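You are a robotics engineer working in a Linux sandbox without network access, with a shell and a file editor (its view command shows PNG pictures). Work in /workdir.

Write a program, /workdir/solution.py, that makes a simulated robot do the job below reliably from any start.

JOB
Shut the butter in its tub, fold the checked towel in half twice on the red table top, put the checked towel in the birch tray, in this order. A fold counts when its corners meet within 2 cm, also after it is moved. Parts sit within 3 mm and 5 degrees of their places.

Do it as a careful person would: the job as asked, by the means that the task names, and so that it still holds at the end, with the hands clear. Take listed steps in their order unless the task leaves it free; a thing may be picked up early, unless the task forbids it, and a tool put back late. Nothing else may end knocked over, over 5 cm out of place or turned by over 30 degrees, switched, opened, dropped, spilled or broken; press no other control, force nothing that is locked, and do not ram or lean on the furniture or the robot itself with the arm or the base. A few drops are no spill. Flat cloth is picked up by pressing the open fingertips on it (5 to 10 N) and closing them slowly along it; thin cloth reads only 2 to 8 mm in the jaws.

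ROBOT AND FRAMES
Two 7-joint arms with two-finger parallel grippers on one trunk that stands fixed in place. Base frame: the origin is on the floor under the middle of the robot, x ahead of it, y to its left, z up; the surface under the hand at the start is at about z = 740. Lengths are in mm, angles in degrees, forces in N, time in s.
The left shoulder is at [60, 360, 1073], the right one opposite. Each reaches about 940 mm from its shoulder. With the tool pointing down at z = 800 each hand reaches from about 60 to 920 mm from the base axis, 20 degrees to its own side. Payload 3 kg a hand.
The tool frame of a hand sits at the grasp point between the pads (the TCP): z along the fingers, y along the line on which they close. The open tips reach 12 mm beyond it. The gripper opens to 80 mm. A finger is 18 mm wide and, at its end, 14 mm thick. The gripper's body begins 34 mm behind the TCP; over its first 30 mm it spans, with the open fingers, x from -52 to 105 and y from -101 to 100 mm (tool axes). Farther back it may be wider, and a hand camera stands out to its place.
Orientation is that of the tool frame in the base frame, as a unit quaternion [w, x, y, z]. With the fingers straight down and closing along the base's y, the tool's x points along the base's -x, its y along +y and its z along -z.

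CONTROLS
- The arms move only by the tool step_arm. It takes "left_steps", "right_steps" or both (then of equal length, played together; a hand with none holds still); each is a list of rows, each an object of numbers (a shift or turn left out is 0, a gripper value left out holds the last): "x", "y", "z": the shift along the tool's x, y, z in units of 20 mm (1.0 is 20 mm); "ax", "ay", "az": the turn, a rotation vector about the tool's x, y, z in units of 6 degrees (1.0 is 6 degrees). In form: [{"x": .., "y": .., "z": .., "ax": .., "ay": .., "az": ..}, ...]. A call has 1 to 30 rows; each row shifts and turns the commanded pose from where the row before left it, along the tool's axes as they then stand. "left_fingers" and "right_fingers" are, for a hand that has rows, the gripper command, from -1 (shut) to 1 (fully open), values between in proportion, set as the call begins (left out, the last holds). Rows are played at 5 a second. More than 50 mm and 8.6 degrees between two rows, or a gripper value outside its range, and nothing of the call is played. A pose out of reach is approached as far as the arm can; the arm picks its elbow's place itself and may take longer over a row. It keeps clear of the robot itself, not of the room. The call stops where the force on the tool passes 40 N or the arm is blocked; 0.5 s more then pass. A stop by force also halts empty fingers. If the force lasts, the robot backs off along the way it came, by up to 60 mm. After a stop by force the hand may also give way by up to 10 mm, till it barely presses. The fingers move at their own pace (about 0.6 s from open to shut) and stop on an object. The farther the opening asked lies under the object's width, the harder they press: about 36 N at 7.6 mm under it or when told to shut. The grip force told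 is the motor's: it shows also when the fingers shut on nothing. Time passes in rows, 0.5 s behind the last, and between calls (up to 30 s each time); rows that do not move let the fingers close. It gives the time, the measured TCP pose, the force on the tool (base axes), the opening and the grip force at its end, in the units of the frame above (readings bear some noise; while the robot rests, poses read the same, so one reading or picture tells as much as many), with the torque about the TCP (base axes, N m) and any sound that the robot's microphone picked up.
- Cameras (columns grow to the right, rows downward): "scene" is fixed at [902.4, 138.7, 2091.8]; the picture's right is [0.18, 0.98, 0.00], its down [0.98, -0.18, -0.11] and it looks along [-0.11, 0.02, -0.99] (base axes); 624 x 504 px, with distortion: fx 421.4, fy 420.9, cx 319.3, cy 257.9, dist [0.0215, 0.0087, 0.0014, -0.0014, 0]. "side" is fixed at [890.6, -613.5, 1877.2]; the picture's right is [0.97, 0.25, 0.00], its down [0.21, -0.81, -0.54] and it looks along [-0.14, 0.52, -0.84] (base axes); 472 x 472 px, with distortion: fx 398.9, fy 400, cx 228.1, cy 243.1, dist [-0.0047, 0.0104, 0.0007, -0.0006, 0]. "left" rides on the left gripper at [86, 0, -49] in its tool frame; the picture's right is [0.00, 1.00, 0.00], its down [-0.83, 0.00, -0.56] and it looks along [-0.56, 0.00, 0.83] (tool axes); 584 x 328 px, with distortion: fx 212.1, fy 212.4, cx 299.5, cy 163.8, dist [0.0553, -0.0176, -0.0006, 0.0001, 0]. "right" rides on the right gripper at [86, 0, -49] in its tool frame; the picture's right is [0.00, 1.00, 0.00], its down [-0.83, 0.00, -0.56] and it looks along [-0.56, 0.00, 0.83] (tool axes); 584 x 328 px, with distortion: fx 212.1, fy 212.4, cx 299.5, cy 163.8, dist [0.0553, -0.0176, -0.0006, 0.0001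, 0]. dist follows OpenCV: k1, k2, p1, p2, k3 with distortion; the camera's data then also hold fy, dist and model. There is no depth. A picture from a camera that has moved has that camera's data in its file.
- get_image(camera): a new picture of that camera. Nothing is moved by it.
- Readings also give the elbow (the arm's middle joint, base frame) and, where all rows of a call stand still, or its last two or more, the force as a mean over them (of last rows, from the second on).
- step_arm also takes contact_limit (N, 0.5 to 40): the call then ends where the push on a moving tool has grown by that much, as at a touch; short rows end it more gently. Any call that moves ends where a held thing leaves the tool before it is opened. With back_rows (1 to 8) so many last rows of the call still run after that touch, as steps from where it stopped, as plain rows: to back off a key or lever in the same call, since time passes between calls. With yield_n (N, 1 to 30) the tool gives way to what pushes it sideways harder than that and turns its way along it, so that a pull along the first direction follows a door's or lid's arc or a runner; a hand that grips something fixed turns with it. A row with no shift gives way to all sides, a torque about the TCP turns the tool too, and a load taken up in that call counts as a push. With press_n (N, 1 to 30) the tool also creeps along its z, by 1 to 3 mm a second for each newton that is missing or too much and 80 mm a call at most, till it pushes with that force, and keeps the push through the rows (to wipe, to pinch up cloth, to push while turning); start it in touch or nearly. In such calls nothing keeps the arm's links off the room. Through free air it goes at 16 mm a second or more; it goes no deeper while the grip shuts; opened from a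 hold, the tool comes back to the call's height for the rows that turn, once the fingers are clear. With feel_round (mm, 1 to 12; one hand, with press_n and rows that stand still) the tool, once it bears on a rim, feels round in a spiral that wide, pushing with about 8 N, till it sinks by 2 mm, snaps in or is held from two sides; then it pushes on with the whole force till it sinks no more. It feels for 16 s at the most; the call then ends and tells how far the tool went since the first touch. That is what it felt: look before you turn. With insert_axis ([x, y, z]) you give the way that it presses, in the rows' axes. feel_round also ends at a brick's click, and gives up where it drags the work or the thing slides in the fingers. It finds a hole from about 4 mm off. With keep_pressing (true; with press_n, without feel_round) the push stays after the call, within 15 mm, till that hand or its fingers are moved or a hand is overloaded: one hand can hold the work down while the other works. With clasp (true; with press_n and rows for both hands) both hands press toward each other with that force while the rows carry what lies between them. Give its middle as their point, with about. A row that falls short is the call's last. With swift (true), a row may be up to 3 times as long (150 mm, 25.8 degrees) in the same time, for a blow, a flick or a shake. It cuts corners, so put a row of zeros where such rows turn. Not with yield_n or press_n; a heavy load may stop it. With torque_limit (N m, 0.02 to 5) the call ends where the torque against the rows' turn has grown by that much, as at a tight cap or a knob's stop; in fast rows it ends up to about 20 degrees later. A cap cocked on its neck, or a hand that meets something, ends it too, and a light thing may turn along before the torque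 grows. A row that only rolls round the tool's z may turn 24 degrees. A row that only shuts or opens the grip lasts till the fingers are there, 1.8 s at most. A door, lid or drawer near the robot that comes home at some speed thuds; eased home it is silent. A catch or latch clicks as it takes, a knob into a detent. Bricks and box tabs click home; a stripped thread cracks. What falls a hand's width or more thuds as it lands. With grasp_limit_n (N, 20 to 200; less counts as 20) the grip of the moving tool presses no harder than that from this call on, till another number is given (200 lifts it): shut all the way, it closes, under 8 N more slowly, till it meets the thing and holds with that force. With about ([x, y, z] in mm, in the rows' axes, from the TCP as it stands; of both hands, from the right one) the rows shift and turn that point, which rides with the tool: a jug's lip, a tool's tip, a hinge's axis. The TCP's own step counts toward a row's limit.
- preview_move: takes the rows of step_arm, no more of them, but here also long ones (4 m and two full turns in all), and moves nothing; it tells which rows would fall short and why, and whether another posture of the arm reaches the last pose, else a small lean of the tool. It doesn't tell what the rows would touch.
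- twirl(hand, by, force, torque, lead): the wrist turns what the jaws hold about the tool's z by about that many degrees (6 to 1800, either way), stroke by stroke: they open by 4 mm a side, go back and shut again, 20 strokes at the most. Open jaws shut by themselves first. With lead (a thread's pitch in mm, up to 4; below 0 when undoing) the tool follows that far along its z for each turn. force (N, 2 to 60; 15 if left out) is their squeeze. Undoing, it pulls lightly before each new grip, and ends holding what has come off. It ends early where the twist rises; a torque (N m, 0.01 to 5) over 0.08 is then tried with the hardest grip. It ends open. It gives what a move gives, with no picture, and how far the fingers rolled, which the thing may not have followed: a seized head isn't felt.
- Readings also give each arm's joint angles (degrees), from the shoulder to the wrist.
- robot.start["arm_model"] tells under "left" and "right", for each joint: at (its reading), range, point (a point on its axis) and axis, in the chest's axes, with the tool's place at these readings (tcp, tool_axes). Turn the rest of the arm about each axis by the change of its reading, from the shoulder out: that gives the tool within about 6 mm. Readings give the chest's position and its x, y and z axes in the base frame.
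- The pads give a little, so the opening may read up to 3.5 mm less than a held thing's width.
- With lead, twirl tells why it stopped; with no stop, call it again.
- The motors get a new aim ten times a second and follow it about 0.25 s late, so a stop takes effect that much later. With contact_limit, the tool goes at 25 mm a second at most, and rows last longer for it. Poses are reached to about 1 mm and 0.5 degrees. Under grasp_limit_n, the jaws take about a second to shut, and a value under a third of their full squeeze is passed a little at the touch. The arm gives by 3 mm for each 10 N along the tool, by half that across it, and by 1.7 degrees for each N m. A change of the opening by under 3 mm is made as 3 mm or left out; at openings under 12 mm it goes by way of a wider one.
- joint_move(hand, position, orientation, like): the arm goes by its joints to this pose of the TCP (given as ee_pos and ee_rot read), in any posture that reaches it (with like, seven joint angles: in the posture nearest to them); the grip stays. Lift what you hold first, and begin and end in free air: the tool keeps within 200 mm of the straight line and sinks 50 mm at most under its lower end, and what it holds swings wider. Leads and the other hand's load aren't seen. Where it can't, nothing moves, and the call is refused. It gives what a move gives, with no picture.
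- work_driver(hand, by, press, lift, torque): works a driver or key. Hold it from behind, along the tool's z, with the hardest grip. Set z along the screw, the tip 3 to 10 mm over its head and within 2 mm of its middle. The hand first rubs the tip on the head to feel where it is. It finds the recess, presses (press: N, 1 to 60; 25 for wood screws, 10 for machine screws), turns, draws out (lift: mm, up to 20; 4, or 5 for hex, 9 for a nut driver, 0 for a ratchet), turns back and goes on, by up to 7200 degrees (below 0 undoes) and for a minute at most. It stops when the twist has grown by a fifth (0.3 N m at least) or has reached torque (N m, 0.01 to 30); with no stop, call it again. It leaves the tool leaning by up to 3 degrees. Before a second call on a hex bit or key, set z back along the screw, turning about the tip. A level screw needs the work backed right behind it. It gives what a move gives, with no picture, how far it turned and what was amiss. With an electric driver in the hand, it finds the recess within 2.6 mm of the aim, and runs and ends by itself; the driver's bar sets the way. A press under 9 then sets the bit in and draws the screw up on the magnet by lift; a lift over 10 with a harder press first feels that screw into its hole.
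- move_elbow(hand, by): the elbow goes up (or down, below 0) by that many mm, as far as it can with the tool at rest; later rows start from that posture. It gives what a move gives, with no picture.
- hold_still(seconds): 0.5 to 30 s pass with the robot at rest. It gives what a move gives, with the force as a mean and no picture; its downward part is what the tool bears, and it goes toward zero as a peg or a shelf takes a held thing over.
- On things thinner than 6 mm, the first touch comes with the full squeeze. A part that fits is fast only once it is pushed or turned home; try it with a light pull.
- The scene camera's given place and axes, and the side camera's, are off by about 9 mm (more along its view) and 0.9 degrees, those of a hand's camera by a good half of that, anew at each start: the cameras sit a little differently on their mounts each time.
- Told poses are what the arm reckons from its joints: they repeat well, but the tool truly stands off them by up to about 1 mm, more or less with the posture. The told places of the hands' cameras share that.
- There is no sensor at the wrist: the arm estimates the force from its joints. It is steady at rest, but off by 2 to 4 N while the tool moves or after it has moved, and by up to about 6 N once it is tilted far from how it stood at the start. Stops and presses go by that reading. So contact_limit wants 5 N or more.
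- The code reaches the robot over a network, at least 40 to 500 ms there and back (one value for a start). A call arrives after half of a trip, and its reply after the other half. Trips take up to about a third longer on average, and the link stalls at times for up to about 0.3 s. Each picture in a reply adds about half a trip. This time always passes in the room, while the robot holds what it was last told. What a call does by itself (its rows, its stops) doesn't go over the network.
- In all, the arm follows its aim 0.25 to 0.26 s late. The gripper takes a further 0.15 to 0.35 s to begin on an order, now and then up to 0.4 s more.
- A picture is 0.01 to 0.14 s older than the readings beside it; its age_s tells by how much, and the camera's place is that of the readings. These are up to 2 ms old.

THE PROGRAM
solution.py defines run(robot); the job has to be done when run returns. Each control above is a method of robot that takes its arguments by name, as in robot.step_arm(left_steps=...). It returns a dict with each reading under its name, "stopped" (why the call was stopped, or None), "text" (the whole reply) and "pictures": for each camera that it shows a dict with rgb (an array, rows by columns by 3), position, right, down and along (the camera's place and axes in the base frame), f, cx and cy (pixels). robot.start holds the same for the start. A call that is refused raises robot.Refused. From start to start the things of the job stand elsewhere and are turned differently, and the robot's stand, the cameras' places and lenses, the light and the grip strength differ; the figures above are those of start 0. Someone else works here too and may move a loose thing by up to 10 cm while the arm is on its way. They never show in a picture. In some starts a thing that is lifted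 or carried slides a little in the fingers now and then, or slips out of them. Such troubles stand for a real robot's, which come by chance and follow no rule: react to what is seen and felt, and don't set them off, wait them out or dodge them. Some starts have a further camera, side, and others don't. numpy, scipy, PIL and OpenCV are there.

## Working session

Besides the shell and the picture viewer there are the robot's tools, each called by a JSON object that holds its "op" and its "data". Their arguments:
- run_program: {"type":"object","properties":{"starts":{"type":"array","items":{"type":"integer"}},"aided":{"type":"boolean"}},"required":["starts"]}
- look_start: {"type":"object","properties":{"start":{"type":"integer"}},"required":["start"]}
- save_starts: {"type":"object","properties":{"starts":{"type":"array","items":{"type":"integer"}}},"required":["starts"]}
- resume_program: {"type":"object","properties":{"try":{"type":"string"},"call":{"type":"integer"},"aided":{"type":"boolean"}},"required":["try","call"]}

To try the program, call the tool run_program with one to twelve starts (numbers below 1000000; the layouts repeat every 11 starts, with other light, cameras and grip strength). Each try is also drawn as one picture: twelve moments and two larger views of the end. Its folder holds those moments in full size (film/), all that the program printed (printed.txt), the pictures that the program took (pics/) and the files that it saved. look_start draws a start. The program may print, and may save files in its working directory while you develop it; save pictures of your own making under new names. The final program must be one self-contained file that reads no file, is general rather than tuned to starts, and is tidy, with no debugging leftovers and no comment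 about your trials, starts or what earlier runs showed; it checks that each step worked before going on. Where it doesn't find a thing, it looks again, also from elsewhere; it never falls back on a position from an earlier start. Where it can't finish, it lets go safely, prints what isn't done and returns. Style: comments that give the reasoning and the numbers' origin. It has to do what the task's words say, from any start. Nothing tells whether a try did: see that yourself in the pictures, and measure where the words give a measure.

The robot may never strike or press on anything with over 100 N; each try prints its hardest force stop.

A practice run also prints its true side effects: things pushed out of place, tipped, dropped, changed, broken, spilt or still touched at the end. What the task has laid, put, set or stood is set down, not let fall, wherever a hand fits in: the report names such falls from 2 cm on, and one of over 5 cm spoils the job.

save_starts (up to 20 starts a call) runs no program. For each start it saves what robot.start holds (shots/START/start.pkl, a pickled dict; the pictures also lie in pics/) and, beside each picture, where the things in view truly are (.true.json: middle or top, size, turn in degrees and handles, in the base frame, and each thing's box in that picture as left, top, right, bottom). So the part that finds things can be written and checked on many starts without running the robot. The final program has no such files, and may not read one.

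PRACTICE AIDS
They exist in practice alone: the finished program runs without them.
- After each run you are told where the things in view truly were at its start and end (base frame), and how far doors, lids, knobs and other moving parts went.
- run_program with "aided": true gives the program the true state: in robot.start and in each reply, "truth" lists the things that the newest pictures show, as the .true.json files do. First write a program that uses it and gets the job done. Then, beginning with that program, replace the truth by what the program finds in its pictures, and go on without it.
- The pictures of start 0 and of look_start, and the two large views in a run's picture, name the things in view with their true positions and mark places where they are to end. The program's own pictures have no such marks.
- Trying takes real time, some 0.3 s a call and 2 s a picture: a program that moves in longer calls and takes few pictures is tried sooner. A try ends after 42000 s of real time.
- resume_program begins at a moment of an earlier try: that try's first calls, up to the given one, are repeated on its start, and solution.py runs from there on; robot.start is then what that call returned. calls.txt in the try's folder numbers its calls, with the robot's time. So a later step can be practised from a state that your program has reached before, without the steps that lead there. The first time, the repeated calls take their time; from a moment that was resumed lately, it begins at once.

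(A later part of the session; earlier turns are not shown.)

View /workdir/runs/030_start105/film.png

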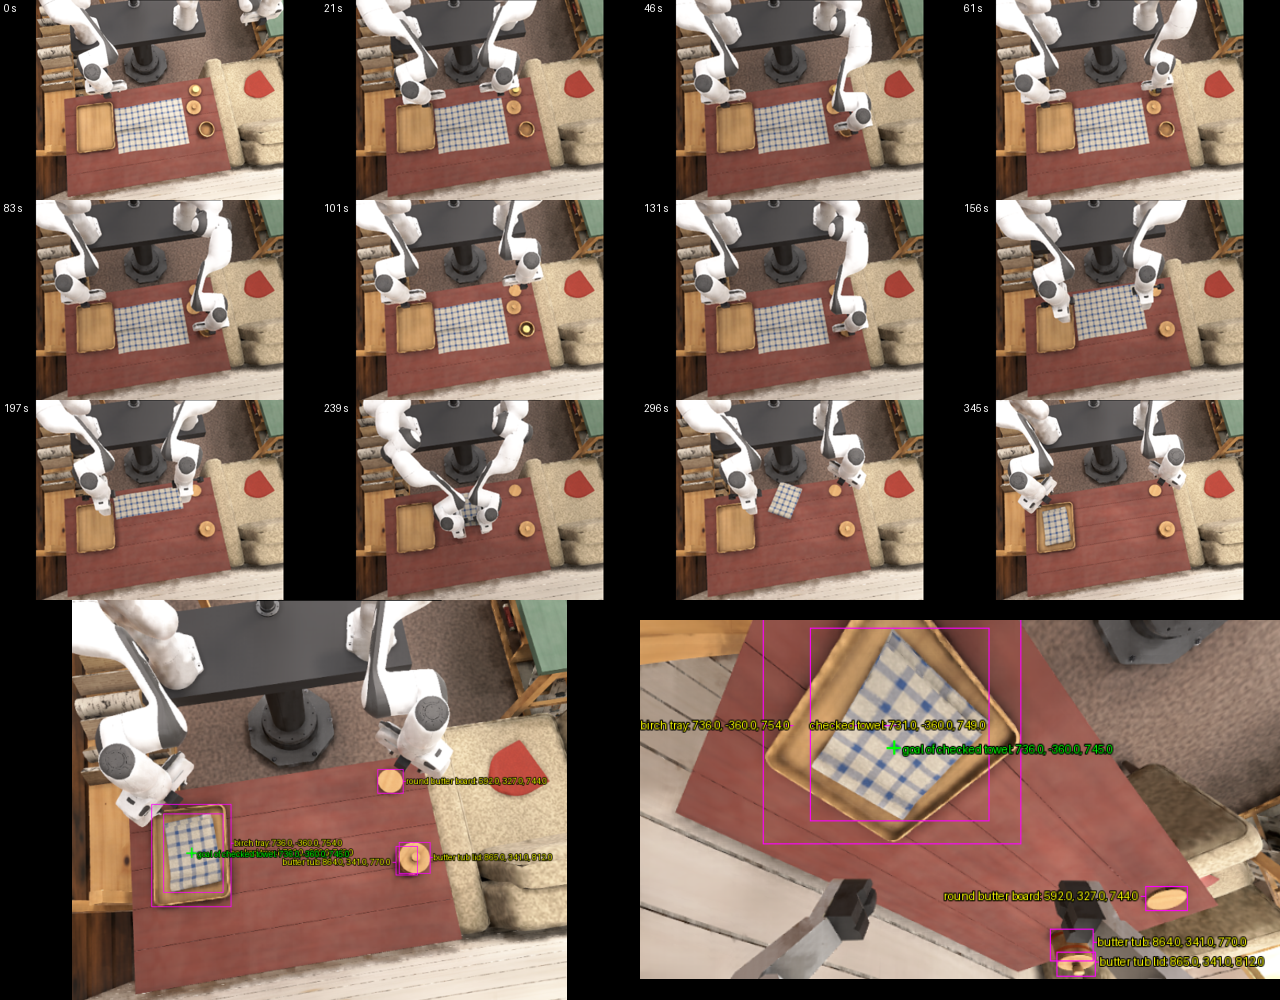

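```bash
cd /workdir; wc -l dev/p*.py solution.py; cat dev/p3.py
```

```text
   566 dev/p1.py
   153 dev/p2.py
   348 dev/p3.py
   454 dev/p4.py
  1521 solution.py
  3042 total


# ---------------------------------------------------------------------------- the scene

def park(arms, *hands):
    """Lift hands out of the way, each to its own side."""
    arms.rise(hands, CLEAR)
    arms.go({hand: [(np.array([110, 320 * SIDE[hand], LOOKOUT]), facing(-45 * SIDE[hand]))]
             for hand in hands})


def survey(arms):
    """Find the table, adjust the cameras, and move the frame to the table's near edge."""
    arms.frame = UP * TABLE_HEIGHT, np.eye(3)
    arms.mounts = dict.fromkeys(HANDS)

    def look_from(middle, x, y, z, yaw, lean):
        arms.go({hand: [(at(middle, z) + [x, side * y, 0], facing(-side * yaw, lean, -side * yaw))]
                 for hand, side in SIDE.items()}, opening=80)
        return arms.look(*HANDS)

    # The hands begin in the middle of their reach, and then try nearer and to each side.
    for middle in ((640, 0), (500, 0), (600, 200), (600, -200)):
        views = (look_from(middle, 0, 190, LOOKOUT, 0, -8)
                 + look_from(middle, 20, 200, LOOKOUT, 60, 0))
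        table, bare = find_table(views)
        towel = table and find_towel(views, table, 0)
        if towel:
            break
    else:
        raise Setback("the red table top and the towel aren't to be seen")

    # The top's height is only told roughly, so it is felt.
    hand = 'left' if bare[1] > 0 else 'right'
    arms.move(hand, (at(bare, CLEAR), DOWN), (at(bare, 30), DOWN), opening=0)
    touched = arms.move(hand, (at(bare, -30), DOWN), step=2.5, contact_limit=10)
    if touched:
        arms.stay([hand], 6, press_n=10)
        arms.frame = UP * (TABLE_HEIGHT + arms.tip(hand)[2]), np.eye(3)
    arms.rise([hand], LOOKOUT)
    if not touched:
        raise Setback("the table top can't be felt")

    # From high and low and turned all ways, so that each of the mount's six errors shows.
    middle = np.clip(towel.centre, (600, -150), (790, 150))
    pairs = [look_from(middle, *place) for place in (
        (-140, 190, LOOKOUT, 0, -8), (-80, 160, 150, 0, 0), (-60, 150, 150, 85, -10),
        (-80, 160, 150, 170, 0), (-120, 200, 180, 60, 12))]
    for hand, views in zip(HANDS, zip(*pairs)):
        arms.mounts[hand] = calibrate(views, towel)

    views = [view for pair in pairs for view in pair]
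    table = find_table(views)[0] or table
    table, stray = fit_rect(views, table, table.size, 0, 'table', ['room'], 40)
    if stray > 6:
        raise Setback("the table's edges can't be made out")
    axes = turn('z', table.angle)
    centre = at(table.centre, 0) @ axes
    arms.frame = arms.frame[0] + axes[:, 0] * (centre[0] - table.size[0] / 2), axes
    return Rect(np.array([table.size[0] / 2, centre[1]]), 0.0, table.size)


def overviews(arms):
    """Views from over each half of the table, and then from other places."""
    for x, y, yaw in ((125, 300, 0), (30, 170, 0), (230, 340, 60), (230, 200, 140)):
        arms.rise(HANDS, CLEAR)
        arms.go({hand: [(np.array([x, side * y, LOOKOUT]), facing(-side * yaw))]
                 for hand, side in SIDE.items()}, opening=80)
        for hand in HANDS:
            yield arms.look(hand)[0]


def hand_for(place):
    return 'left' if place[1] > 0 else 'right'


def pull_nearer(arms, hand, hook, z, distance):
    """Hook the shut fingers inside an open vessel, and slide it toward the shoulder."""
    _, axes = arms.reaching(hand, at(hook, z))
    end = hook + distance * unit(arms.shoulder(hand)[:2] - hook)
    arms.settle(hand, (at(hook, CLEAR), axes), opening=0)
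    if not arms.lower(hand, at(hook, z), axes):
        arms.move(hand, (at(end, z), axes), (at(end + 8 * unit(hook - end), z), axes), step=8)
    arms.rise([hand], CLEAR)


# ---------------------------------------------------------------------------- butter and lid

class Dairy:
    """Puts the butter in the tub and the lid on it, with the hand on the tub's side."""

    def __init__(self, arms, table):
        self.arms, self.table = arms, table
        self.hand = self.tub = None

    # -- looking

    def locate(self, shape, heights, free):
        """Search the table for a thing at these heights, and measure it from close above."""
        low, high = corners(self.table).min(0), corners(self.table).max(0)
        for view in overviews(self.arms):
            rough = find_round([view], shape, low, high, heights)
            if rough and rough.score > shape.sure:
                self.hand = self.hand or hand_for(rough.foot)
                thing = self.inspect(shape, rough.foot, free)
                if thing:
                    return thing
        raise Setback(f"the {shape.name} isn't to be seen")

    def inspect(self, shape, foot, free):
        """Measure a thing from beside and from above it, which gives its height too."""
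        arms, hand = self.arms, self.hand
        z = max(foot[2] + 100, TUB_HEIGHT + 80 if shape is TUB else CLEAR)
        arms.rise([hand], CLEAR)
        views = []
        for aside in (-70 * SIDE[hand], 0):
            arms.move(hand, arms.reaching(hand, at(foot, z) + [0, aside, 0]), opening=66)
            views += arms.look(hand)
        thing = find_round(views, shape, foot[:2] - 40, foot[:2] + 40, [foot[2]], free)
        # It must show at that place in both pictures, or it was moved between them.
        if thing and all(match(view, shape, thing) > shape.sure for view in views):
            return thing
        return None

    def in_hand(self, shape, depth):
        """Where a thing's foot is from the fingertips, if it is about where it should be."""
        tip = self.arms.tip(self.hand)
        foot = tip - UP * depth
        thing = find_round(self.arms.look(self.hand), shape, foot[:2] - 12, foot[:2] + 12,
                           [foot[2]], 2 if shape is BUTTER else 3)
        return thing.foot - tip if thing and thing.score > shape.sure else None

    def tub_below(self, body):
        """The tub, seen past the held thing: (radius, lowest and highest z from the tips)."""
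        radius, *heights = body
        tip = self.arms.tip(self.hand)
        views = self.arms.look(self.hand)
        views[0].hide(np.array([tip + at(radius * toward(angle), z)
                                for angle in range(0, 360, 15) for z in heights]))
        for reach in (8, 130):
            tub = find_round(views, TUB._replace(face=None), tip[:2] - reach, tip[:2] + reach)
            if tub.score > TUB.sure:
                return tub
        return None

    # -- handling

    def find_tub(self):
        """Find the open tub, and bring it nearer if the fingers would have to lean to reach it."""
        for _ in range(3):
            self.tub = ((self.tub and self.inspect(TUB, self.tub.foot, 2))
                        or self.locate(TUB, [0], 2))
            lean, heading = self.arms.lean_for(self.hand, self.tub.foot)
            if lean < MOST_LEAN:
                return
            # The shut fingers begin 15 mm clear of the wall, and stay over any butter inside.
            # A degree of lean is worth 3.6 mm of reach.
            pull_nearer(self.arms, self.hand, self.tub.foot[:2] - 15 * toward(heading),
                        TUB_FLOOR + BUTTER_HEIGHT + 4, 3.6 * lean + 20)
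            self.tub = self.tub._replace(foot=at(self.arms.tip(self.hand), 0) + [22, 0, 0])
        raise Setback('the tub stands out of reach')

    def grip_axes(self, thing):
        """Fingers that lean as they must at the tub, and keep clear of it here."""
        lean, heading = self.arms.lean_for(self.hand, self.tub.foot)
        lean = max(lean, self.arms.lean_for(self.hand, thing.foot)[0])
        yaw = heading
        if 45 < apart(thing.foot, self.tub.foot) < 120:
            yaw = wrap(bearing(self.tub.foot - thing.foot), 180)
        return facing(yaw, lean, heading)

    def reach_round(self, shape, thing, depth, axes, opening):
        """Bring the open fingers down round a thing, and see that it is still there."""
        arms, place = self.arms, thing.foot + depth * thing.axis
        arms.settle(self.hand, (place + UP * 50, axes), opening=opening)
        if arms.lower(self.hand, place, axes):
            raise Setback(f'the fingers met something on their way down to the {shape.name}')
        # An 18 mm pad still covers the middle of a thing that stands 7 mm off.
        offset = self.in_hand(shape, depth)
        if offset is None or apart(offset, -depth * thing.axis) > 7:
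            raise Setback(f"the {shape.name} isn't between the fingers")

    def take(self, name, is_held, release):
        """Note what the hand now holds, and how to put it back where it was."""
        arms, hand = self.arms, self.hand
        place, axes = arms.pose(hand)

        def put_back():
            arms.rise([hand], place[2] + TUB_HEIGHT)
            arms.settle(hand, (at(place, arms.tip(hand)[2]), axes))
            arms.check_load()
            arms.lower(hand, place, axes)
            release()

        arms.load = Load(name, is_held, put_back)

    def bring_over_tub(self, z, axes, body, slip):
        """Carry the held thing over the tub, following the tub if that has been moved."""
        arms, hand = self.arms, self.hand
        for _ in range(4):
            arms.settle(hand, (at(self.tub.foot, z), axes), step=25)
            arms.check_load()
            tub = self.tub_below(body)
            if tub is None or arms.lean_for(hand, tub.foot)[0] > slope(-axes[:, 2]) + 3:
                self.tub = None
                raise Setback('the tub has been moved out of sight or reach')
            # Seen past the held thing it measures less well, so a small difference is no move.
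            if apart(tub.foot, self.tub.foot) < 3:
                place = at(self.tub.foot - slip(), z)
                arms.settle(hand, (place, axes))
                return place
            self.tub = tub
        raise Setback("the tub doesn't stay in its place")

    # -- the butter

    def close_on_butter(self):
        """Close in steps of 0.3 mm up to the first touch: a squeeze of 7 mm breaks the pat.

        The jaws make no step under 3 mm, so each one is taken from 6 mm wider.
        """
        arms, hand = self.arms, self.hand
        for opening in np.arange(BUTTER_WIDTH - 0.2, BUTTER_WIDTH - 9, -0.3):
            arms.stay([hand], 1, opening + 6)
            arms.stay([hand], 3, opening)
            if arms.squeeze(hand) >= 1.5:
                return
        raise Setback('the fingers found no butter')

    def holds_butter(self):
        """The grip is too light to tell by force, so the pat is looked for below the tips."""
        tip, axes = self.arms.pose(self.hand)
        side = tip + grid((15, -8), (21, 9), 4, 0) @ axes.T - UP * 6
        free, butter = self.arms.look(self.hand)[0].sample(side, 'butter')
        return np.mean(free * butter) > 0.5

    def release_butter(self):
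        """Open by 2 mm a side only, as the tub's wall is just 4 mm behind the fingers."""
        self.arms.load = None
        self.arms.stay([self.hand], 3, self.arms.opening(self.hand) + 4)
        self.arms.rise([self.hand], CLEAR, step=12)

    def butter_in_tub(self):
        """Find the tub and look into it. The pat would cover a third of its mouth."""
        self.find_tub()
        points = self.tub.foot + grid((-40, -40), (41, 41), 2.0, TUB_FLOOR + BUTTER_HEIGHT)
        inside = np.linalg.norm(points[..., :2] - self.tub.foot[:2], axis=-1) < 39
        return merged(self.arms.look(self.hand), points, 'butter')[0][inside].mean() > 0.15

    def put_butter_in_tub(self):
        arms = self.arms
        if self.butter_in_tub():
            return
        butter = self.locate(BUTTER, [6], 3)
        # Only the top 13 mm are taken, as the fingers grow too thick for the tub farther back.
        depth = BUTTER_HEIGHT - 13
        axes = self.grip_axes(butter)
        self.reach_round(BUTTER, butter, depth, axes, BUTTER_WIDTH + 18)
        self.close_on_butter()
        self.take('butter', self.holds_butter, self.release_butter)

        z = TUB_HEIGHT + 10 + depth
        arms.rise([self.hand], z, step=15)
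        arms.check_load()
        place = self.bring_over_tub(z, axes, (25, -depth - 3, 14), lambda: 0)
        # It is let go 1.5 mm over the floor, because a push from above breaks it too.
        if arms.lower(self.hand, at(place, TUB_FLOOR + 1.5 + depth), axes):
            if arms.tip(self.hand)[2] > TUB_FLOOR + 12 + depth:
                raise Setback('the butter met something on its way into the tub')
        self.release_butter()
        if not self.butter_in_tub():
            raise Setback("the butter isn't in the tub")

    # -- the lid

    def holds_lid(self):
        return abs(self.arms.opening(self.hand) - KNOB_WIDTH) < 6

    def release_lid(self):
        self.arms.load = None
        self.arms.stay([self.hand], 2, LID_OPENING)

    def press_lid(self, lid):
        """Press the lid home on both sides of its knob. True if it then lies at its seat's height.

        Caught on the rim with one side it would read 3.5 mm more, with both 7 mm. Less can only
        come of the arm's own errors, unless the fingers missed the lid.
        """
        arms, hand = self.arms, self.hand
        arms.settle(hand, arms.reaching(hand, lid.foot + UP * (LID_DISC + 50)), opening=LID_OPENING)
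        if arms.lower(hand, lid.foot + UP * (LID_DISC + 6), arms.pose(hand)[1]):
            return False
        if self.in_hand(HELD_LID, LID_DISC + 6) is None:
            raise Setback("the lid isn't under the fingers")
        arms.stay([hand], 8, press_n=15)
        height = arms.tip(hand)[2] - LID_DISC
        arms.rise([hand], CLEAR + 40)
        return -5 < height - LID_SEAT < 2

    def is_shut(self, lid):
        return abs(lid.foot[2] - LID_SEAT) < 6 and slope(lid.axis) < 7 and self.press_lid(lid)

    def find_lid(self, near=None):
        return ((near is not None and self.inspect(LID, near, 5))
                or self.locate(LID, [0, 25, LID_SEAT + 2], 5))

    def shut_tub(self):
        arms, hand = self.arms, self.hand
        lid = self.find_lid()
        if self.is_shut(lid):
            return
        if lid.foot[2] > 35:  # it lies askew on the tub, and hides that
            self.tub = Round(at(lid.foot, 0), UP, 0)
        elif self.tub is None:
            self.find_tub()
            lid = self.find_lid(lid.foot)
        # The knob is taken down to 6 mm over the disc, and square to the lid if that lies askew.
        depth = LID_DISC + 6
        level = self.grip_axes(lid)
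        lid = lid if slope(lid.axis) > 4 else lid._replace(axis=UP)
        self.reach_round(HELD_LID, lid, depth, swing(tilt_of(lid.axis)) @ level, LID_OPENING)
        arms.stay([hand], 4, 0)
        if not self.holds_lid():
            raise Setback("the fingers missed the lid's knob")
        self.take('lid', self.holds_lid, self.release_lid)

        z = TUB_HEIGHT + 14 + depth
        arms.rise([hand], z, step=15)
        arms.move(hand, (at(arms.tip(hand), z), level))
        place = self.bring_over_tub(z, level, (50, 4 - depth, 17 - depth),
                                    lambda: self.lid_slip(depth))
        if not arms.lower(hand, at(place, LID_SEAT + depth - 4), level):
            if not self.bears_on_tub(depth):
                raise Setback('the lid found no tub under it')
        arms.stay([hand], 5, press_n=12)
        self.release_lid()
        if not self.is_shut(self.find_lid(at(self.tub.foot, LID_SEAT))):
            raise Setback("the lid doesn't sit on the tub")

    def bears_on_tub(self, depth):
        return self.arms.tip(self.hand)[2] > LID_SEAT + depth - 2

    def lid_slip(self, depth):
        """How far the lid has slid in the fingers; under 2 mm that can't be told from noise."""
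        offset = self.in_hand(HELD_LID, depth)
        if offset is None:
            raise Setback('the lid has shifted in the fingers')
        return offset if apart(offset, (0, 0)) > 2 else 0
```

```bash
cd /workdir; ls runs/030_start107; cat runs/030_start107/printed.txt; tail -n 130 runs/030_start107/calls.txt | cut -c1-200; ls runs/030_start107/pics | wc -l
```

```text
calls.txt
film
film.png
pics
printed.txt
solution.py
Done: put the butter in the tub.
Setback: the lid slipped out of the fingers.
Setback: the lid isn't to be seen.
Setback: the lid isn't to be seen.
Setback: the lid isn't to be seen.
Setback: the left hand fell 7 mm short of its place.
Setback: the lid isn't to be seen.
Stopped, because it went wrong 6 times. Not done: shut the tub; fold the towel once; fold it again; put it in the tray.
69 100.6 s get_image
70 102.0 s step_arm
71 102.2 s get_image
72 102.6 s get_image
73 103.8 s step_arm
74 106.1 s step_arm
75 106.3 s get_image
76 108.3 s step_arm
77 110.2 s step_arm
78 110.4 s get_image
79 112.0 s step_arm
80 112.2 s get_image
81 113.7 s step_arm
82 116.7 s step_arm
83 116.9 s get_image
84 119.2 s step_arm
85 121.1 s step_arm
86 122.2 s step_arm
87 124.7 s step_arm
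88 126.2 s step_arm
89 127.9 s step_arm
90 129.0 s step_arm
91 131.3 s step_arm
92 131.5 s get_image
93 132.5 s get_image
94 135.2 s step_arm
95 137.1 s step_arm
96 137.3 s get_image
97 138.6 s get_image
98 141.6 s step_arm
99 144.2 s step_arm
100 144.4 s get_image
101 146.6 s step_arm
102 149.3 s step_arm
103 149.5 s get_image
104 151.0 s step_arm
105 151.2 s get_image
106 152.3 s get_image
107 154.9 s step_arm
108 159.4 s step_arm
109 159.6 s get_image
110 160.8 s get_image
111 163.2 s step_arm
112 164.3 s step_arm
113 168.8 s step_arm
114 169.0 s get_image
115 169.9 s get_image
116 172.3 s step_arm
117 174.3 s step_arm
118 174.4 s get_image
119 175.7 s get_image
120 178.4 s step_arm
121 180.9 s step_arm
122 181.1 s get_image
123 183.2 s step_arm
124 185.7 s step_arm
125 185.9 s get_image
126 187.4 s step_arm
127 187.6 s get_image
128 188.5 s get_image
129 190.9 s step_arm
130 195.4 s step_arm
131 195.7 s get_image
132 197.1 s get_image
133 199.5 s step_arm
134 200.6 s step_arm
135 205.1 s step_arm
136 205.3 s get_image
137 206.4 s get_image
138 209.1 s step_arm
139 211.0 s step_arm
140 211.2 s get_image
141 212.5 s get_image
142 215.3 s step_arm
143 217.8 s step_arm
144 218.0 s get_image
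145 220.0 s step_arm
146 222.5 s step_arm
147 222.8 s get_image
148 224.2 s step_arm
149 224.3 s get_image
150 225.4 s get_image
151 227.8 s step_arm
152 232.3 s step_arm
153 232.5 s get_image
154 233.8 s get_image
155 236.1 s step_arm
156 237.2 s step_arm
157 241.7 s step_arm
158 241.9 s get_image
159 242.8 s get_image
160 245.7 s step_arm
161 247.6 s step_arm
162 247.8 s get_image
163 249.0 s get_image
164 252.1 s step_arm
165 254.8 s step_arm
166 255.0 s get_image
167 257.0 s step_arm
168 259.6 s step_arm
169 259.8 s get_image
170 261.3 s step_arm
171 261.5 s get_image
172 263.4 s step_arm
173 264.3 s step_arm
174 265.6 s step_arm
175 266.7 s step_arm
176 267.8 s step_arm
177 270.6 s step_arm
178 270.8 s get_image
179 271.6 s get_image
180 274.0 s step_arm
181 275.9 s step_arm
182 276.1 s get_image
183 277.4 s get_image
184 280.0 s step_arm
185 282.5 s step_arm
186 282.7 s get_image
187 284.8 s step_arm
188 287.3 s step_arm
189 287.5 s get_image
190 289.1 s step_arm
191 289.3 s get_image
192 290.1 s get_image
193 292.3 s step_arm
194 296.8 s step_arm
195 297.0 s get_image
196 298.2 s get_image
197 300.7 s step_arm
198 301.8 s step_arm
166
```

```bash
cd /workdir; cat dev/p1.py
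```

```text
"""Shut the butter in its tub, fold the checked towel twice and lay it in the birch tray.

Lengths are in mm and angles in degrees. Once the table is measured, all places are in its
frame: x runs away from the robot from the near edge, y to the left, z up from the top.
A hand's pose is (place of the fingertips, tool axes).

The towel is never pinched off the top, because a pinch lifts only the upper layers of a
folded one. It is slid till a strip stands over the near edge, and taken there by its faces.
"""
from collections import namedtuple

import cv2
import numpy as np
from scipy.ndimage import uniform_filter1d
from scipy.optimize import least_squares
from scipy.spatial.transform import Rotation

# The robot, from its description.
HANDS = ('left', 'right')
SIDE = {'left': 1, 'right': -1}
TABLE_HEIGHT = 740.0
TIP = 12.0                                  # the fingertips lie this far beyond the TCP
CAMERA = np.array([86.0, 0.0, -49.0 - TIP])  # a hand's camera, from its fingertips
SHOULDER = np.array([60.0, 360.0, 1073.0])
MOUNT_PLAY = np.array([5, 5, 5, 0.5, 0.5, 0.5])  # how far off a hand camera sits, mm and degrees
WRIST_BACK, WRIST_ASIDE = 219.0, 88.0        # the wrist's middle, from the fingertips
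STRETCH = 705.0  # shoulder to wrist; at 719 the elbow is straight, and may lock the wrong way
USUAL_POSTURE = [0, 0, 0, 120, 0, 60, 0]     # elbow up and wrist straight, as the arms begin
DOWN = np.diag([-1.0, 1.0, -1.0])           # fingers down, camera on the robot's side
UP = np.array([0.0, 0.0, 1.0])

# The things, measured in pictures. A round thing is known by the circles that show as edges:
# (radius, height over its foot, half, step). The half is the one turned to the camera, the
# other one, or both; the step says whether the brighter side lies inside or outside, and
# PLAIN that no edge may show there. `face` is (radius, height) of a ring of its own colour,
# and `sure` the edge score from which it counts as seen: about half of a clear view's.
NEAR, FAR, BOTH = 1, -1, 0
INSIDE, OUTSIDE, PLAIN = 1, -1, 0
Shape = namedtuple('Shape', 'name colour sure face circles')
TUB = Shape('tub', 'wood', 0.3, (44, 60),  # the rim, then two dark hoops
            [(41, 60, BOTH, OUTSIDE), (47, 60, FAR, INSIDE),
             (47.5, 52, NEAR, INSIDE), (47.5, 44, NEAR, OUTSIDE),
             (47.2, 14, NEAR, INSIDE), (47.0, 6, NEAR, OUTSIDE)])
LID = Shape('lid', 'wood', 0.45, (36, 15),
            [(48, 8, NEAR, INSIDE), (47.7, 15, FAR, INSIDE), (39, 15, BOTH, PLAIN)])
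HELD_LID = LID._replace(sure=0.3, face=None, circles=LID.circles[:1])  # the knob hides the far half
BUTTER = Shape('butter', 'butter', 0.2, (13, 36),
               [(21.7, 35.5, FAR, INSIDE), (22.5, 0.5, NEAR, INSIDE)])
BUTTER_WIDTH, BUTTER_HEIGHT = 45.0, 36.0
TUB_HEIGHT, TUB_FLOOR = 60.0, 12.0
LID_DISC, LID_SEAT, KNOB_WIDTH = 15.0, 53.0, 27.0
TRAY_SIZE, TRAY_RIM, TRAY_FLOOR, TRAY_WALL = np.array([305.0, 235.0]), 28.0, 5.0, 6.5

# How the work is done.
CLEAR = 110.0       # fingertips at this height pass over the shut tub and its knob
LOOKOUT = 280.0     # from this height a hand's camera takes in half of the table
MOST_LEAN = 8.0     # fingers that lean more don't fit into the tub beside the butter
LID_OPENING = 52.0  # the fingers clear the knob by 12 mm, and still stand on the lid
OVERHANG = 30.0     # enough towel for a finger's pad; a longer strip would hang straight down
GRIP_X = -8.0       # where the fingertips shut on that strip, clear of the table's edge
FLAT_LEAN = 75.0    # as nearly level as the fingers get there without the arm meeting the trunk
SLANT = 30.0        # the packet hangs from its corner about this far off its long sides
TRIES = 6

Load = namedtuple('Load', 'name is_held put_back')
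Round = namedtuple('Round', 'foot axis score')
Rect = namedtuple('Rect', 'centre angle size')  # size: along the angle, and across it


class Setback(Exception):
    """A step went wrong, and may be tried again after a new look."""


class Failed(Exception):
    """The job can't be finished."""


# ---------------------------------------------------------------------------- geometry

def unit(vector):
    return vector / (np.linalg.norm(vector, axis=-1, keepdims=True) + 1e-12)


def wrap(angle, period=360.0):
    return (angle + period / 2) % period - period / 2


def bearing(vector):
    return float(np.degrees(np.arctan2(vector[1], vector[0])))


def toward(angle):
    return np.array([np.cos(np.radians(angle)), np.sin(np.radians(angle))])


def at(place, z):
    return np.array([place[0], place[1], z], float)


def turn(axis, angle):
    return Rotation.from_euler(axis, angle, degrees=True).as_matrix()


def swing(tilt):
    """The turn by two angles about the level axes x and y."""
    return Rotation.from_rotvec(np.radians([tilt[0], tilt[1], 0.0])).as_matrix()


def facing(yaw=0.0, lean=0.0, heading=0.0, roll=0.0):
    """Tool axes: fingers down and turned by yaw, then their tips swung out along heading."""
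    return turn('z', heading) @ turn('y', -lean) @ turn('x', roll) @ turn('z', yaw - heading) @ DOWN


def slope(axis):
    return float(np.degrees(np.arccos(np.clip(axis[2], -1, 1))))


def tilt_of(axis):
    """The two angles of the swing that takes the vertical to this axis."""
    return unit(np.cross(UP, axis))[:2] * slope(axis)


def apart(one, other):
    """The distance between two places, seen from above."""
    return float(np.linalg.norm(np.subtract(one[:2], other[:2])))


def grid(low, high, step, z):
    x, y = np.meshgrid(np.arange(low[0], high[0], step), np.arange(low[1], high[1], step),
                       indexing='ij')
    return np.stack([x, y, np.full_like(x, z)], -1)


def rect_axes(rect):
    return np.array([toward(rect.angle), toward(rect.angle + 90)])


def corners(rect):
    signs = np.array([[1, 1], [-1, 1], [-1, -1], [1, -1]])
    return rect.centre + (signs * rect.size / 2) @ rect_axes(rect)


def margin(rect, points):
    """How far inside the rectangle each point lies; below 0 outside it."""
    return (rect.size / 2 - np.abs((points[..., :2] - rect.centre) @ rect_axes(rect).T)).min(-1)


def enclosing(points):
    centre, size, angle = cv2.minAreaRect(points[:, :2].astype(np.float32))
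    return Rect(np.array(centre), angle, np.array(size))


def aligned(rect, angle):
    """The same rectangle, told along the side that lies nearest to angle."""
    quarters = round(wrap(angle - rect.angle) / 90)
    return Rect(rect.centre, angle + wrap(rect.angle - angle, 90),
                rect.size[::-1] if quarters % 2 else rect.size)


def grown(mask, pixels):
    """The mask widened by so many pixels, or narrowed if that is below 0."""
    disc = cv2.getStructuringElement(cv2.MORPH_ELLIPSE, (2 * abs(pixels) + 1,) * 2)
    change = cv2.dilate if pixels > 0 else cv2.erode
    return change(mask.astype(np.uint8), disc, borderValue=0) > 0


def best_blob(mask, weight):
    """The connected part of the mask that holds the most weight; empty if none holds any."""
    count, labels = cv2.connectedComponents(mask.astype(np.uint8))
    sums = np.bincount(labels.ravel(), (weight * mask).ravel(), count)
    return (labels == sums.argmax()) & mask & (sums.max() > 0)


# ---------------------------------------------------------------------------- pictures

class View:
    """A hand camera's picture, with its colours sorted and its place in the table's frame."""

    def __init__(self, picture, frame, mount, hand_pose, opening):
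        origin, axes = frame
        camera_axes = np.column_stack([picture[key] for key in ('right', 'down', 'along')])
        self.told = (np.asarray(picture['position']) - origin) @ axes, axes.T @ camera_axes
        self.focal = np.array([picture['f'], picture.get('fy', picture['f'])])
        self.middle = np.array([picture['cx'], picture['cy']])
        self.distortion = picture.get('dist', np.zeros(5))
        self.remount(np.zeros(6) if mount is None else mount)
        self._sort_colours(picture['rgb'].astype(np.float32))
        self.free = np.zeros(picture['rgb'].shape[:2], np.float32)
        self.free[2:-2, 2:-2] = 1
        # Till the camera's mount is known, the fingers may show 10 mm off their told place.
        self._hide_fingers(hand_pose, opening, 12.0 if mount is None else 2.5)

    def remount(self, mount):
        place, axes = self.told
        self.place = place + axes @ mount[:3]
        self.axes = axes @ Rotation.from_rotvec(np.radians(mount[3:])).as_matrix()

    def _sort_colours(self, rgb):
        # Log ratios (green to red, blue to green) don't change in shadow. They are about
        # (-0.52, -0.10) for the table, (-0.27, -0.44) for wood, (-0.10, -0.52) for butter,
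        # (-0.05, -0.08) for the towel's white and (0.13, 0.26) for its blue. The table,
        # which is always in view, serves to take the camera's colour cast out.
        logs = np.log(cv2.GaussianBlur(rgb, (0, 0), 0.7) + 4)
        green, blue = logs[..., 1] - logs[..., 0], logs[..., 2] - logs[..., 1]
        reddish = (np.abs(green + 0.53) < 0.16) & (np.abs(blue + 0.08) < 0.18)
        if reddish.mean() > 0.03:
            green = green - np.median(green[reddish]) - 0.52
            blue = blue - np.median(blue[reddish]) - 0.10

        def over(value, limit, width=0.12):
            return np.clip((value - limit) / width + 0.5, 0, 1)

        yellow = green - blue / 2  # 0.16 for butter, 0 or less for all else
        table = over(-green, 0.34) * over(green, -0.8) * over(blue, -0.27)
        wood = over(green, -0.45) * over(-green, 0.12) * over(-blue, 0.27)
        # The first six run from 0 to 1. 'checks' is the red channel, in which the towel's pattern
        # is plainest. 'yellow' steps by about 1 at the butter's edge, and 'pale' at that of wood.
        self.layers = {
            'table': table,
            'room': 1 - table,
            'cloth': over(green, -0.27) * over(blue, -0.27),
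            'blue': over(blue, 0.1) * over(green, -0.02),
            'wood': cv2.morphologyEx(wood, cv2.MORPH_CLOSE, np.ones((5, 5))),  # over shadow lines
            'butter': over(yellow, 0.06) * over(-blue, 0.3),
            'checks': rgb[..., 0],
            'yellow': yellow / 0.25,
            'pale': (logs[..., 1] + 1.5 * green) / 0.7}

    def _hide_fingers(self, hand_pose, opening, play):
        # Each finger is a pad 18 by 14 mm, on a shank that runs back and outward.
        tip, axes = hand_pose
        pad = [(-play, play), (14 + play, play), (-play, -24), (18 + play, -24)]
        shank = [(-play, -12), (14 + play, -4), (8 - play, -60), (62 + play, -46)]
        for side in (1, -1):
            for part in (pad, shank):
                self.hide(np.array([tip + axes @ [x, side * (opening / 2 + y), z]
                                    for y, z in part for x in (-9 - play, 9 + play)]))

    def hide(self, points):
        """Leave out what lies behind the convex body that the points span."""
        outline = cv2.convexHull(np.round(self.pixels(points)).astype(np.int32))
        cv2.fillConvexPoly(self.free, outline, 0)

    def pixels(self, points):
        x, y, depth = np.moveaxis((points - self.place) @ self.axes, -1, 0)
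        depth = np.maximum(depth, 1e-3)
        # The lens model folds back far outside the picture, so rays are cut off just outside.
        x, y = np.clip(x / depth, -1.7, 1.7), np.clip(y / depth, -1.1, 1.1)
        k1, k2, p1, p2, k3 = self.distortion
        r = x * x + y * y
        gain = 1 + r * (k1 + r * (k2 + r * k3))
        return self.middle + self.focal * np.stack(
            [x * gain + 2 * p1 * x * y + p2 * (r + 2 * x * x),
             y * gain + p1 * (r + 2 * y * y) + 2 * p2 * x * y], -1)

    def sample(self, points, *names):
        """Where the points (rows by columns by 3) can be seen, and the named layers there."""
        pixels = self.pixels(points).astype(np.float32)
        free, *values = [cv2.remap(layer, pixels, None, cv2.INTER_LINEAR)
                         for layer in [self.free] + [self.layers[name] for name in names]]
        return [free > 0.99] + values


def merged(views, points, *names):
    """Masks over a grid of points, each point taken from the camera most nearly above it."""
    nearest = np.full(points.shape[:2], np.inf)
    masks = np.zeros((len(names),) + nearest.shape, bool)
    for view in views:
        free, *values = view.sample(points, *names)
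        slant = np.linalg.norm(points[..., :2] - view.place[:2], axis=-1) / view.place[2]
        better = free & (slant < nearest)
        nearest[better] = slant[better]
        masks[:, better] = np.array(values)[:, better] > 0.5
    return masks


# ---------------------------------------------------------------------------- calibration

def calibrate(views, towel):
    """The error of one camera's mount, from views of the open towel at several yaws.

    With the right mount all views put each check in the same place. The checks repeat, so
    the towel's outline is brought to agree first, and the checks only after that.
    """
    low, high = corners(towel).min(0) - 40, corners(towel).max(0) + 40
    mount = _agree_on_outline(views, grid(low, high, 5.0, 1.0))
    for view in views:
        view.remount(mount)
    rays, known = _match_checks(views, grid(low, high, 1.0, 1.0))
    if len(rays) < 30:
        raise Setback('too little of the towel shows to adjust the cameras')

    def misfit(guess):
        for view in views:
            view.remount(guess)
        places = np.array([view.place for view in views])
        lines = np.einsum('kab,nkb->nka', np.array([view.axes for view in views]), rays)
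        across = (np.eye(3) - lines[..., None] * lines[..., None, :]) * known[..., None, None]
        spots = np.linalg.solve(across.sum(1), np.einsum('nkab,kb->na', across, places)[..., None])
        misses = np.einsum('nkab,nkb->nka', across, spots[:, None, :, 0] - places)[known]
        # Rays meet within some 0.4 mm. Flat cloth lies 1.5 mm high; creases drop out as outliers.
        return np.r_[misses.ravel() / 0.4, spots[:, 2, 0] - 1.5, guess / MOUNT_PLAY]

    mount = least_squares(misfit, mount, loss='cauchy', x_scale=MOUNT_PLAY).x
    if np.median(np.abs(misfit(mount))) > 1:
        raise Setback('the views of the towel disagree')
    return mount


def _agree_on_outline(views, points):
    seen = np.array([grown(view.sample(points)[0], -4) for view in views])

    def misfit(guess):
        for view in views:
            view.remount(guess)
        maps = seen * [cv2.GaussianBlur(view.sample(points, 'cloth')[1], (0, 0), 1.5)
                       for view in views]
        mean = maps.sum(0) / np.maximum(seen.sum(0), 1)
        return np.r_[(maps - mean)[seen], 0.3 * guess / MOUNT_PLAY]

    mount = np.zeros(6)
    for _ in range(6):
        slopes = np.column_stack([(misfit(mount + 0.2 * step) - misfit(mount - 0.2 * step)) / 0.4
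                                  for step in np.diag(MOUNT_PLAY)])
        mount = mount - MOUNT_PLAY * np.linalg.lstsq(slopes, misfit(mount), rcond=None)[0]
    return mount


def _match_checks(views, points):
    """Rays (in camera axes) to spots of the pattern that three or more views show."""
    half, reach = 20, 7  # a patch spans one 35 mm check; the search stays within a quarter
    plans = [view.sample(points, 'checks') for view in views]
    window = np.ones((2 * (half + reach) + 1,) * 2, np.uint8)
    seen = [cv2.erode(free.astype(np.uint8), window, borderValue=0) for free, _ in plans]

    def cut(k, i, j, size):
        return plans[k][1][i - size:i + size + 1, j - size:j + size + 1]

    def peak(before, top, after):
        return (before - after) / (2 * (before - 2 * top + after) - 1e-9)

    rays, known = [], []
    for i in range(40, points.shape[0] - 39, half):
        for j in range(40, points.shape[1] - 39, half):
            showing = sorted((k for k in range(len(views)) if seen[k][i, j]),
                             key=lambda k: np.linalg.norm(views[k].place - points[i, j]))
            found = {}
            for k in showing:
                fit = cv2.matchTemplate(cut(k, i, j, half + reach), cut(showing[0], i, j, half),
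                                        cv2.TM_CCOEFF_NORMED)
                a, b = np.unravel_index(fit.argmax(), fit.shape)
                if fit[a, b] > 0.85 and 0 < a < 2 * reach and 0 < b < 2 * reach:
                    shift = [a + peak(*fit[a - 1:a + 2, b]), b + peak(*fit[a, b - 1:b + 2]), reach]
                    found[k] = unit(points[i, j] + shift - reach - views[k].place) @ views[k].axes
            if len(found) >= 3:
                rays.append([found.get(k, UP) for k in range(len(views))])
                known.append([k in found for k in range(len(views))])
    return np.array(rays), np.array(known)


# ---------------------------------------------------------------------------- round things

def rings(tilts, count):
    """For each tilt the thing's axis, and count directions round that axis."""
    turns = Rotation.from_rotvec(np.radians(np.c_[tilts, np.zeros(len(tilts))])).as_matrix()
    angles = np.linspace(0, 2 * np.pi, count, endpoint=False)
    spokes = np.c_[np.cos(angles), np.sin(angles), np.zeros(count)]
    return turns[:, None, :, 2], np.einsum('nab,kb->nka', turns, spokes)


def edge_score(views, shape, poses, blur, count):
    """How well the shape's circles lie on edges: up to 1, for rows of (x, y, z, two tilts)."""
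    axis, spokes = rings(poses[:, 3:], count)
    # Wood is told from its ground by brightness, butter from its wooden board by colour.
    layer = 'pale' if shape.colour == 'wood' else 'yellow'
    total, seen, due, flaws = np.zeros((4, len(poses)))
    for view in views:
        for radius, height, half, step in shape.circles:
            points = poses[:, None, :3] + axis * height + spokes * radius
            sight = view.place - points
            shown = half * (spokes * sight).sum(-1) >= 0
            pixel = np.linalg.norm(sight, axis=-1, keepdims=True) / view.focal[0]
            span = spokes * (5.0 if step == PLAIN else np.maximum(1.3 * pixel, blur))
            free_in, inner = view.sample(points - span, layer)
            free_out, outer = view.sample(points + span, layer)
            free = shown & free_in & free_out
            edge = np.tanh(inner - outer) * free
            if step == PLAIN:
                flaws += np.abs(edge).sum(1)
            else:
                total += step * edge.sum(1)
                seen += free.sum(1)
                due += shown.sum(1)
    # A thing may be half hidden, but a short piece of a curve proves nothing.
    return (total - flaws) / np.maximum(seen, np.maximum(0.55 * due, 0.3 * count * len(views)))


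def match(view, shape, thing):
    return edge_score([view], shape, np.r_[thing.foot, tilt_of(thing.axis)][None], 1.0, 60)[0]


def fit_round(views, shape, foot, free=2, step=2.0):
    """The best pose near the given one; free is 2 (x, y), 3 (and z) or 5 (and the tilts)."""
    pose = np.r_[foot, 0.0, 0.0]
    # Height and place trade off along the line of sight, so height is varied along that line.
    moves = np.diag([1, 1, 1, 1.5, 1.5])
    moves[2, :3] = 1.5 * unit(views[0].place - foot)
    lattice = np.array(np.meshgrid(*[(0, -1, 1)] * free)).reshape(free, -1).T @ moves[:free]
    while step > 0.2:
        for _ in range(12):
            scores = edge_score(views, shape, pose + step * lattice, step, 60)
            pose = pose + step * lattice[scores.argmax()]
            if scores.argmax() == 0:
                break
        step /= 2
    return Round(pose[:3], swing(pose[3:])[:, 2], float(scores.max()))


def find_round(views, shape, low, high, heights=(0.0,), free=2):
    """The best match for the shape between two corners on the table, or None."""
    found = []
    for z in heights:
        feet = grid(low, high, 2.0, z)
        if shape.face:
            radius, height = shape.face
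            spokes = rings(np.zeros((1, 2)), 8)[1][0]
            votes = sum(merged(views, feet + spoke * radius + UP * height, shape.colour)[0]
                        .astype(int) for spoke in spokes)
            feet = feet[votes >= 4]
        poses = np.pad(feet.reshape(-1, 3), ((0, 0), (0, 2)))
        if not len(poses):
            continue
        scores = np.concatenate([edge_score(views, shape, part, 2.0, 24)
                                 for part in np.array_split(poses, len(poses) // 8000 + 1)])
        for _ in range(2 if shape.face else 6):
            foot = poses[scores.argmax(), :3]
            found.append(fit_round(views, shape, foot, free))
            scores[np.linalg.norm(poses[:, :3] - foot, axis=1) < 15] = -1
    return max(found, key=lambda thing: thing.score, default=None)


# ---------------------------------------------------------------------------- rectangles

def border(views, rect, height, colour, grounds, reach):
    """Where the colour meets its ground near the rectangle: rows of (x, y, side, trust).

    What hangs over the near edge is left out, as its height isn't known.
    """
    half = 8  # samples; a border needs 8 mm of each colour, as colours blur over 2 to 3 pixels
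    across = np.arange(-reach - 8, reach + 8.1, 0.5)
    found = [np.zeros((0, 4))]
    for side in range(4):
        depth, length = np.roll(rect.size, side)
        normal, tangent = toward(rect.angle + 90 * side), toward(rect.angle + 90 * side + 90)
        along = np.arange(8 - length / 2, max(length / 2 - 8, 1), 4.0)
        lines = rect.centre + along[:, None, None] * tangent + np.outer(depth / 2 + across, normal)
        on_side = []
        for view in views:
            # A camera outside of this side sees the thing's foot against the table, else its top.
            outside = (view.place[:2] - rect.centre) @ normal - depth / 2
            points = np.dstack([lines, np.full(lines.shape[:2], 0.0 if outside > 0 else height)])
            free, inner, *outer = view.sample(points, colour, *grounds)
            inner, outer = uniform_filter1d([inner * free, sum(outer) * free], 2 * half)
            steps = inner[:, :-2 * half] * outer[:, 2 * half:]
            trust = 1 / np.hypot(1, (height / 2 + 2) * outside / view.place[2])
            on_side += [(*line[step.argmax() + half], side, trust)
                        for line, step in zip(lines, steps)
                        if step.max() > 0.6 and line[step.argmax() + half, 0] > 4]
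        if len(on_side) > len(along) / 5:
            found.append(on_side)
    return np.vstack(found)


def fit_rect(views, guess, size, height, colour, grounds, reach=15):
    """The rectangle through a thing's border, and how far the border strays from it.

    Where only one of two opposite sides shows, the given size places the other.
    """
    rect = guess
    for reach in (reach, max(reach // 2, 12)):
        found = border(views, rect, height, colour, grounds, reach)
        sides = found[:, 2].astype(int)
        if len(set(sides % 2)) < 2:
            return None, np.inf

        def gaps(p):
            normals = toward(p[2] + 90 * sides).T
            return ((found[:, :2] - p[:2]) * normals).sum(1) - p[3:][sides % 2] / 2

        p = least_squares(lambda p: np.r_[gaps(p) * found[:, 3], 0.2 * (p[3:] - size)],
                          np.r_[rect.centre, rect.angle, rect.size], loss='soft_l1').x
        rect = Rect(p[:2], p[2], p[3:])
    return rect, float(np.percentile(np.abs(gaps(p) * found[:, 3]), 95))


def cloth_corners(views, rect, height):
    """A cloth's four corners. Its sides bow by some mm, so only their last 60 mm are gone by."""
    found = border(views, rect, height, 'cloth', ['table', 'wood'], 15)
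    places = corners(rect)
    for k, corner in enumerate(corners(rect)):
        for side in (k, (k + 1) % 4):
            points = found[found[:, 2] == side]
            distance = np.linalg.norm(points[:, :2] - corner, axis=1)
            points, distance = points[distance < 60], distance[distance < 60]
            if len(points) > 5:
                normal = toward(rect.angle + 90 * side)
                gaps = (points[:, :2] - corner) @ normal
                # A line through them, whose slope is held back where they are few.
                line = least_squares(lambda p: np.r_[(p[0] + p[1] * distance - gaps) * points[:, 3],
                                                     15 * p[1]], [0, 0], loss='soft_l1').x
                places[k] += line[0] * normal
    return places


def find_table(views):
    """The red top, roughly, in the base frame; and the barest spot on it within easy reach."""
    points = grid((250, -900), (1400, 900), 5.0, 0.0)
    red = merged(views, points, 'table')[0]
    # It is closed over the joints between its boards. Only patches over 40 mm wide count toward
    # its outline, which drops the small red things that show behind its edges.
    top = best_blob(grown(red, 3), 1) & grown(grown(red, -4), 4)
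    if top.sum() < 2000:  # cells, a twelfth of the top
        return None, None
    room = cv2.distanceTransform(top.astype(np.uint8), cv2.DIST_L2, 5)
    room[(points[..., 0] > 780) | (np.abs(points[..., 1]) > 450)] = 0
    return aligned(enclosing(points[top]), 0), points.reshape(-1, 3)[room.argmax()]


def table_grid(table, step, z):
    points = grid(corners(table).min(0), corners(table).max(0), step, z)
    return points, margin(table, points) > 5


def find_towel(views, table, angle):
    """The rectangle round as much of the towel as lies on the table, or None."""
    points, on_table = table_grid(table, 3.0, 2.0)
    cloth, blue = merged(views, points, 'cloth', 'blue')
    towel = best_blob(grown(grown(cloth & on_table, -2), 2), blue)
    return aligned(enclosing(points[towel]), angle) if towel.sum() > 1000 else None


def find_tray(views, table, known=None):
    """The tray, told along its length, or None.

    Half of it must show, since the tub too looks like a corner of it. Near where it is known to
    stand a tenth will do, and its known angle tells which side is which.
    """
    step = 5.0
    points, on_table = table_grid(table, step, TRAY_RIM / 2)
    wood, red = merged(views, points, 'wood', 'table') & on_table
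    allowed = np.linalg.norm(points[..., :2] - known.centre, axis=-1) < 130 if known else on_table
    stencil = grid((-225, -225), (226, 226), step, 0)
    best, guess = (0.1 if known else 0.5) * TRAY_SIZE.prod() / step ** 2, None
    for angle in known.angle + np.arange(-24, 25, 4) if known else range(-90, 90, 4):
        # Wood inside the outline and red in a band round it count for it, the reverse against.
        inside = margin(Rect(np.zeros(2), angle, TRAY_SIZE), stencil)
        kernel = np.sign(inside) * (inside > -10)
        scores = allowed * cv2.filter2D(wood - red.astype(float), -1, kernel,
                                        borderType=cv2.BORDER_CONSTANT)
        if scores.max() > best:
            best = scores.max()
            guess = Rect(points.reshape(-1, 3)[scores.argmax(), :2], angle, TRAY_SIZE)
    if guess is None:
        return None
    tray, stray = fit_rect(views, guess, TRAY_SIZE, TRAY_RIM, 'wood', ['table'], 20)
    return tray if stray < 6 and np.abs(tray.size - TRAY_SIZE).max() < 15 else None
```

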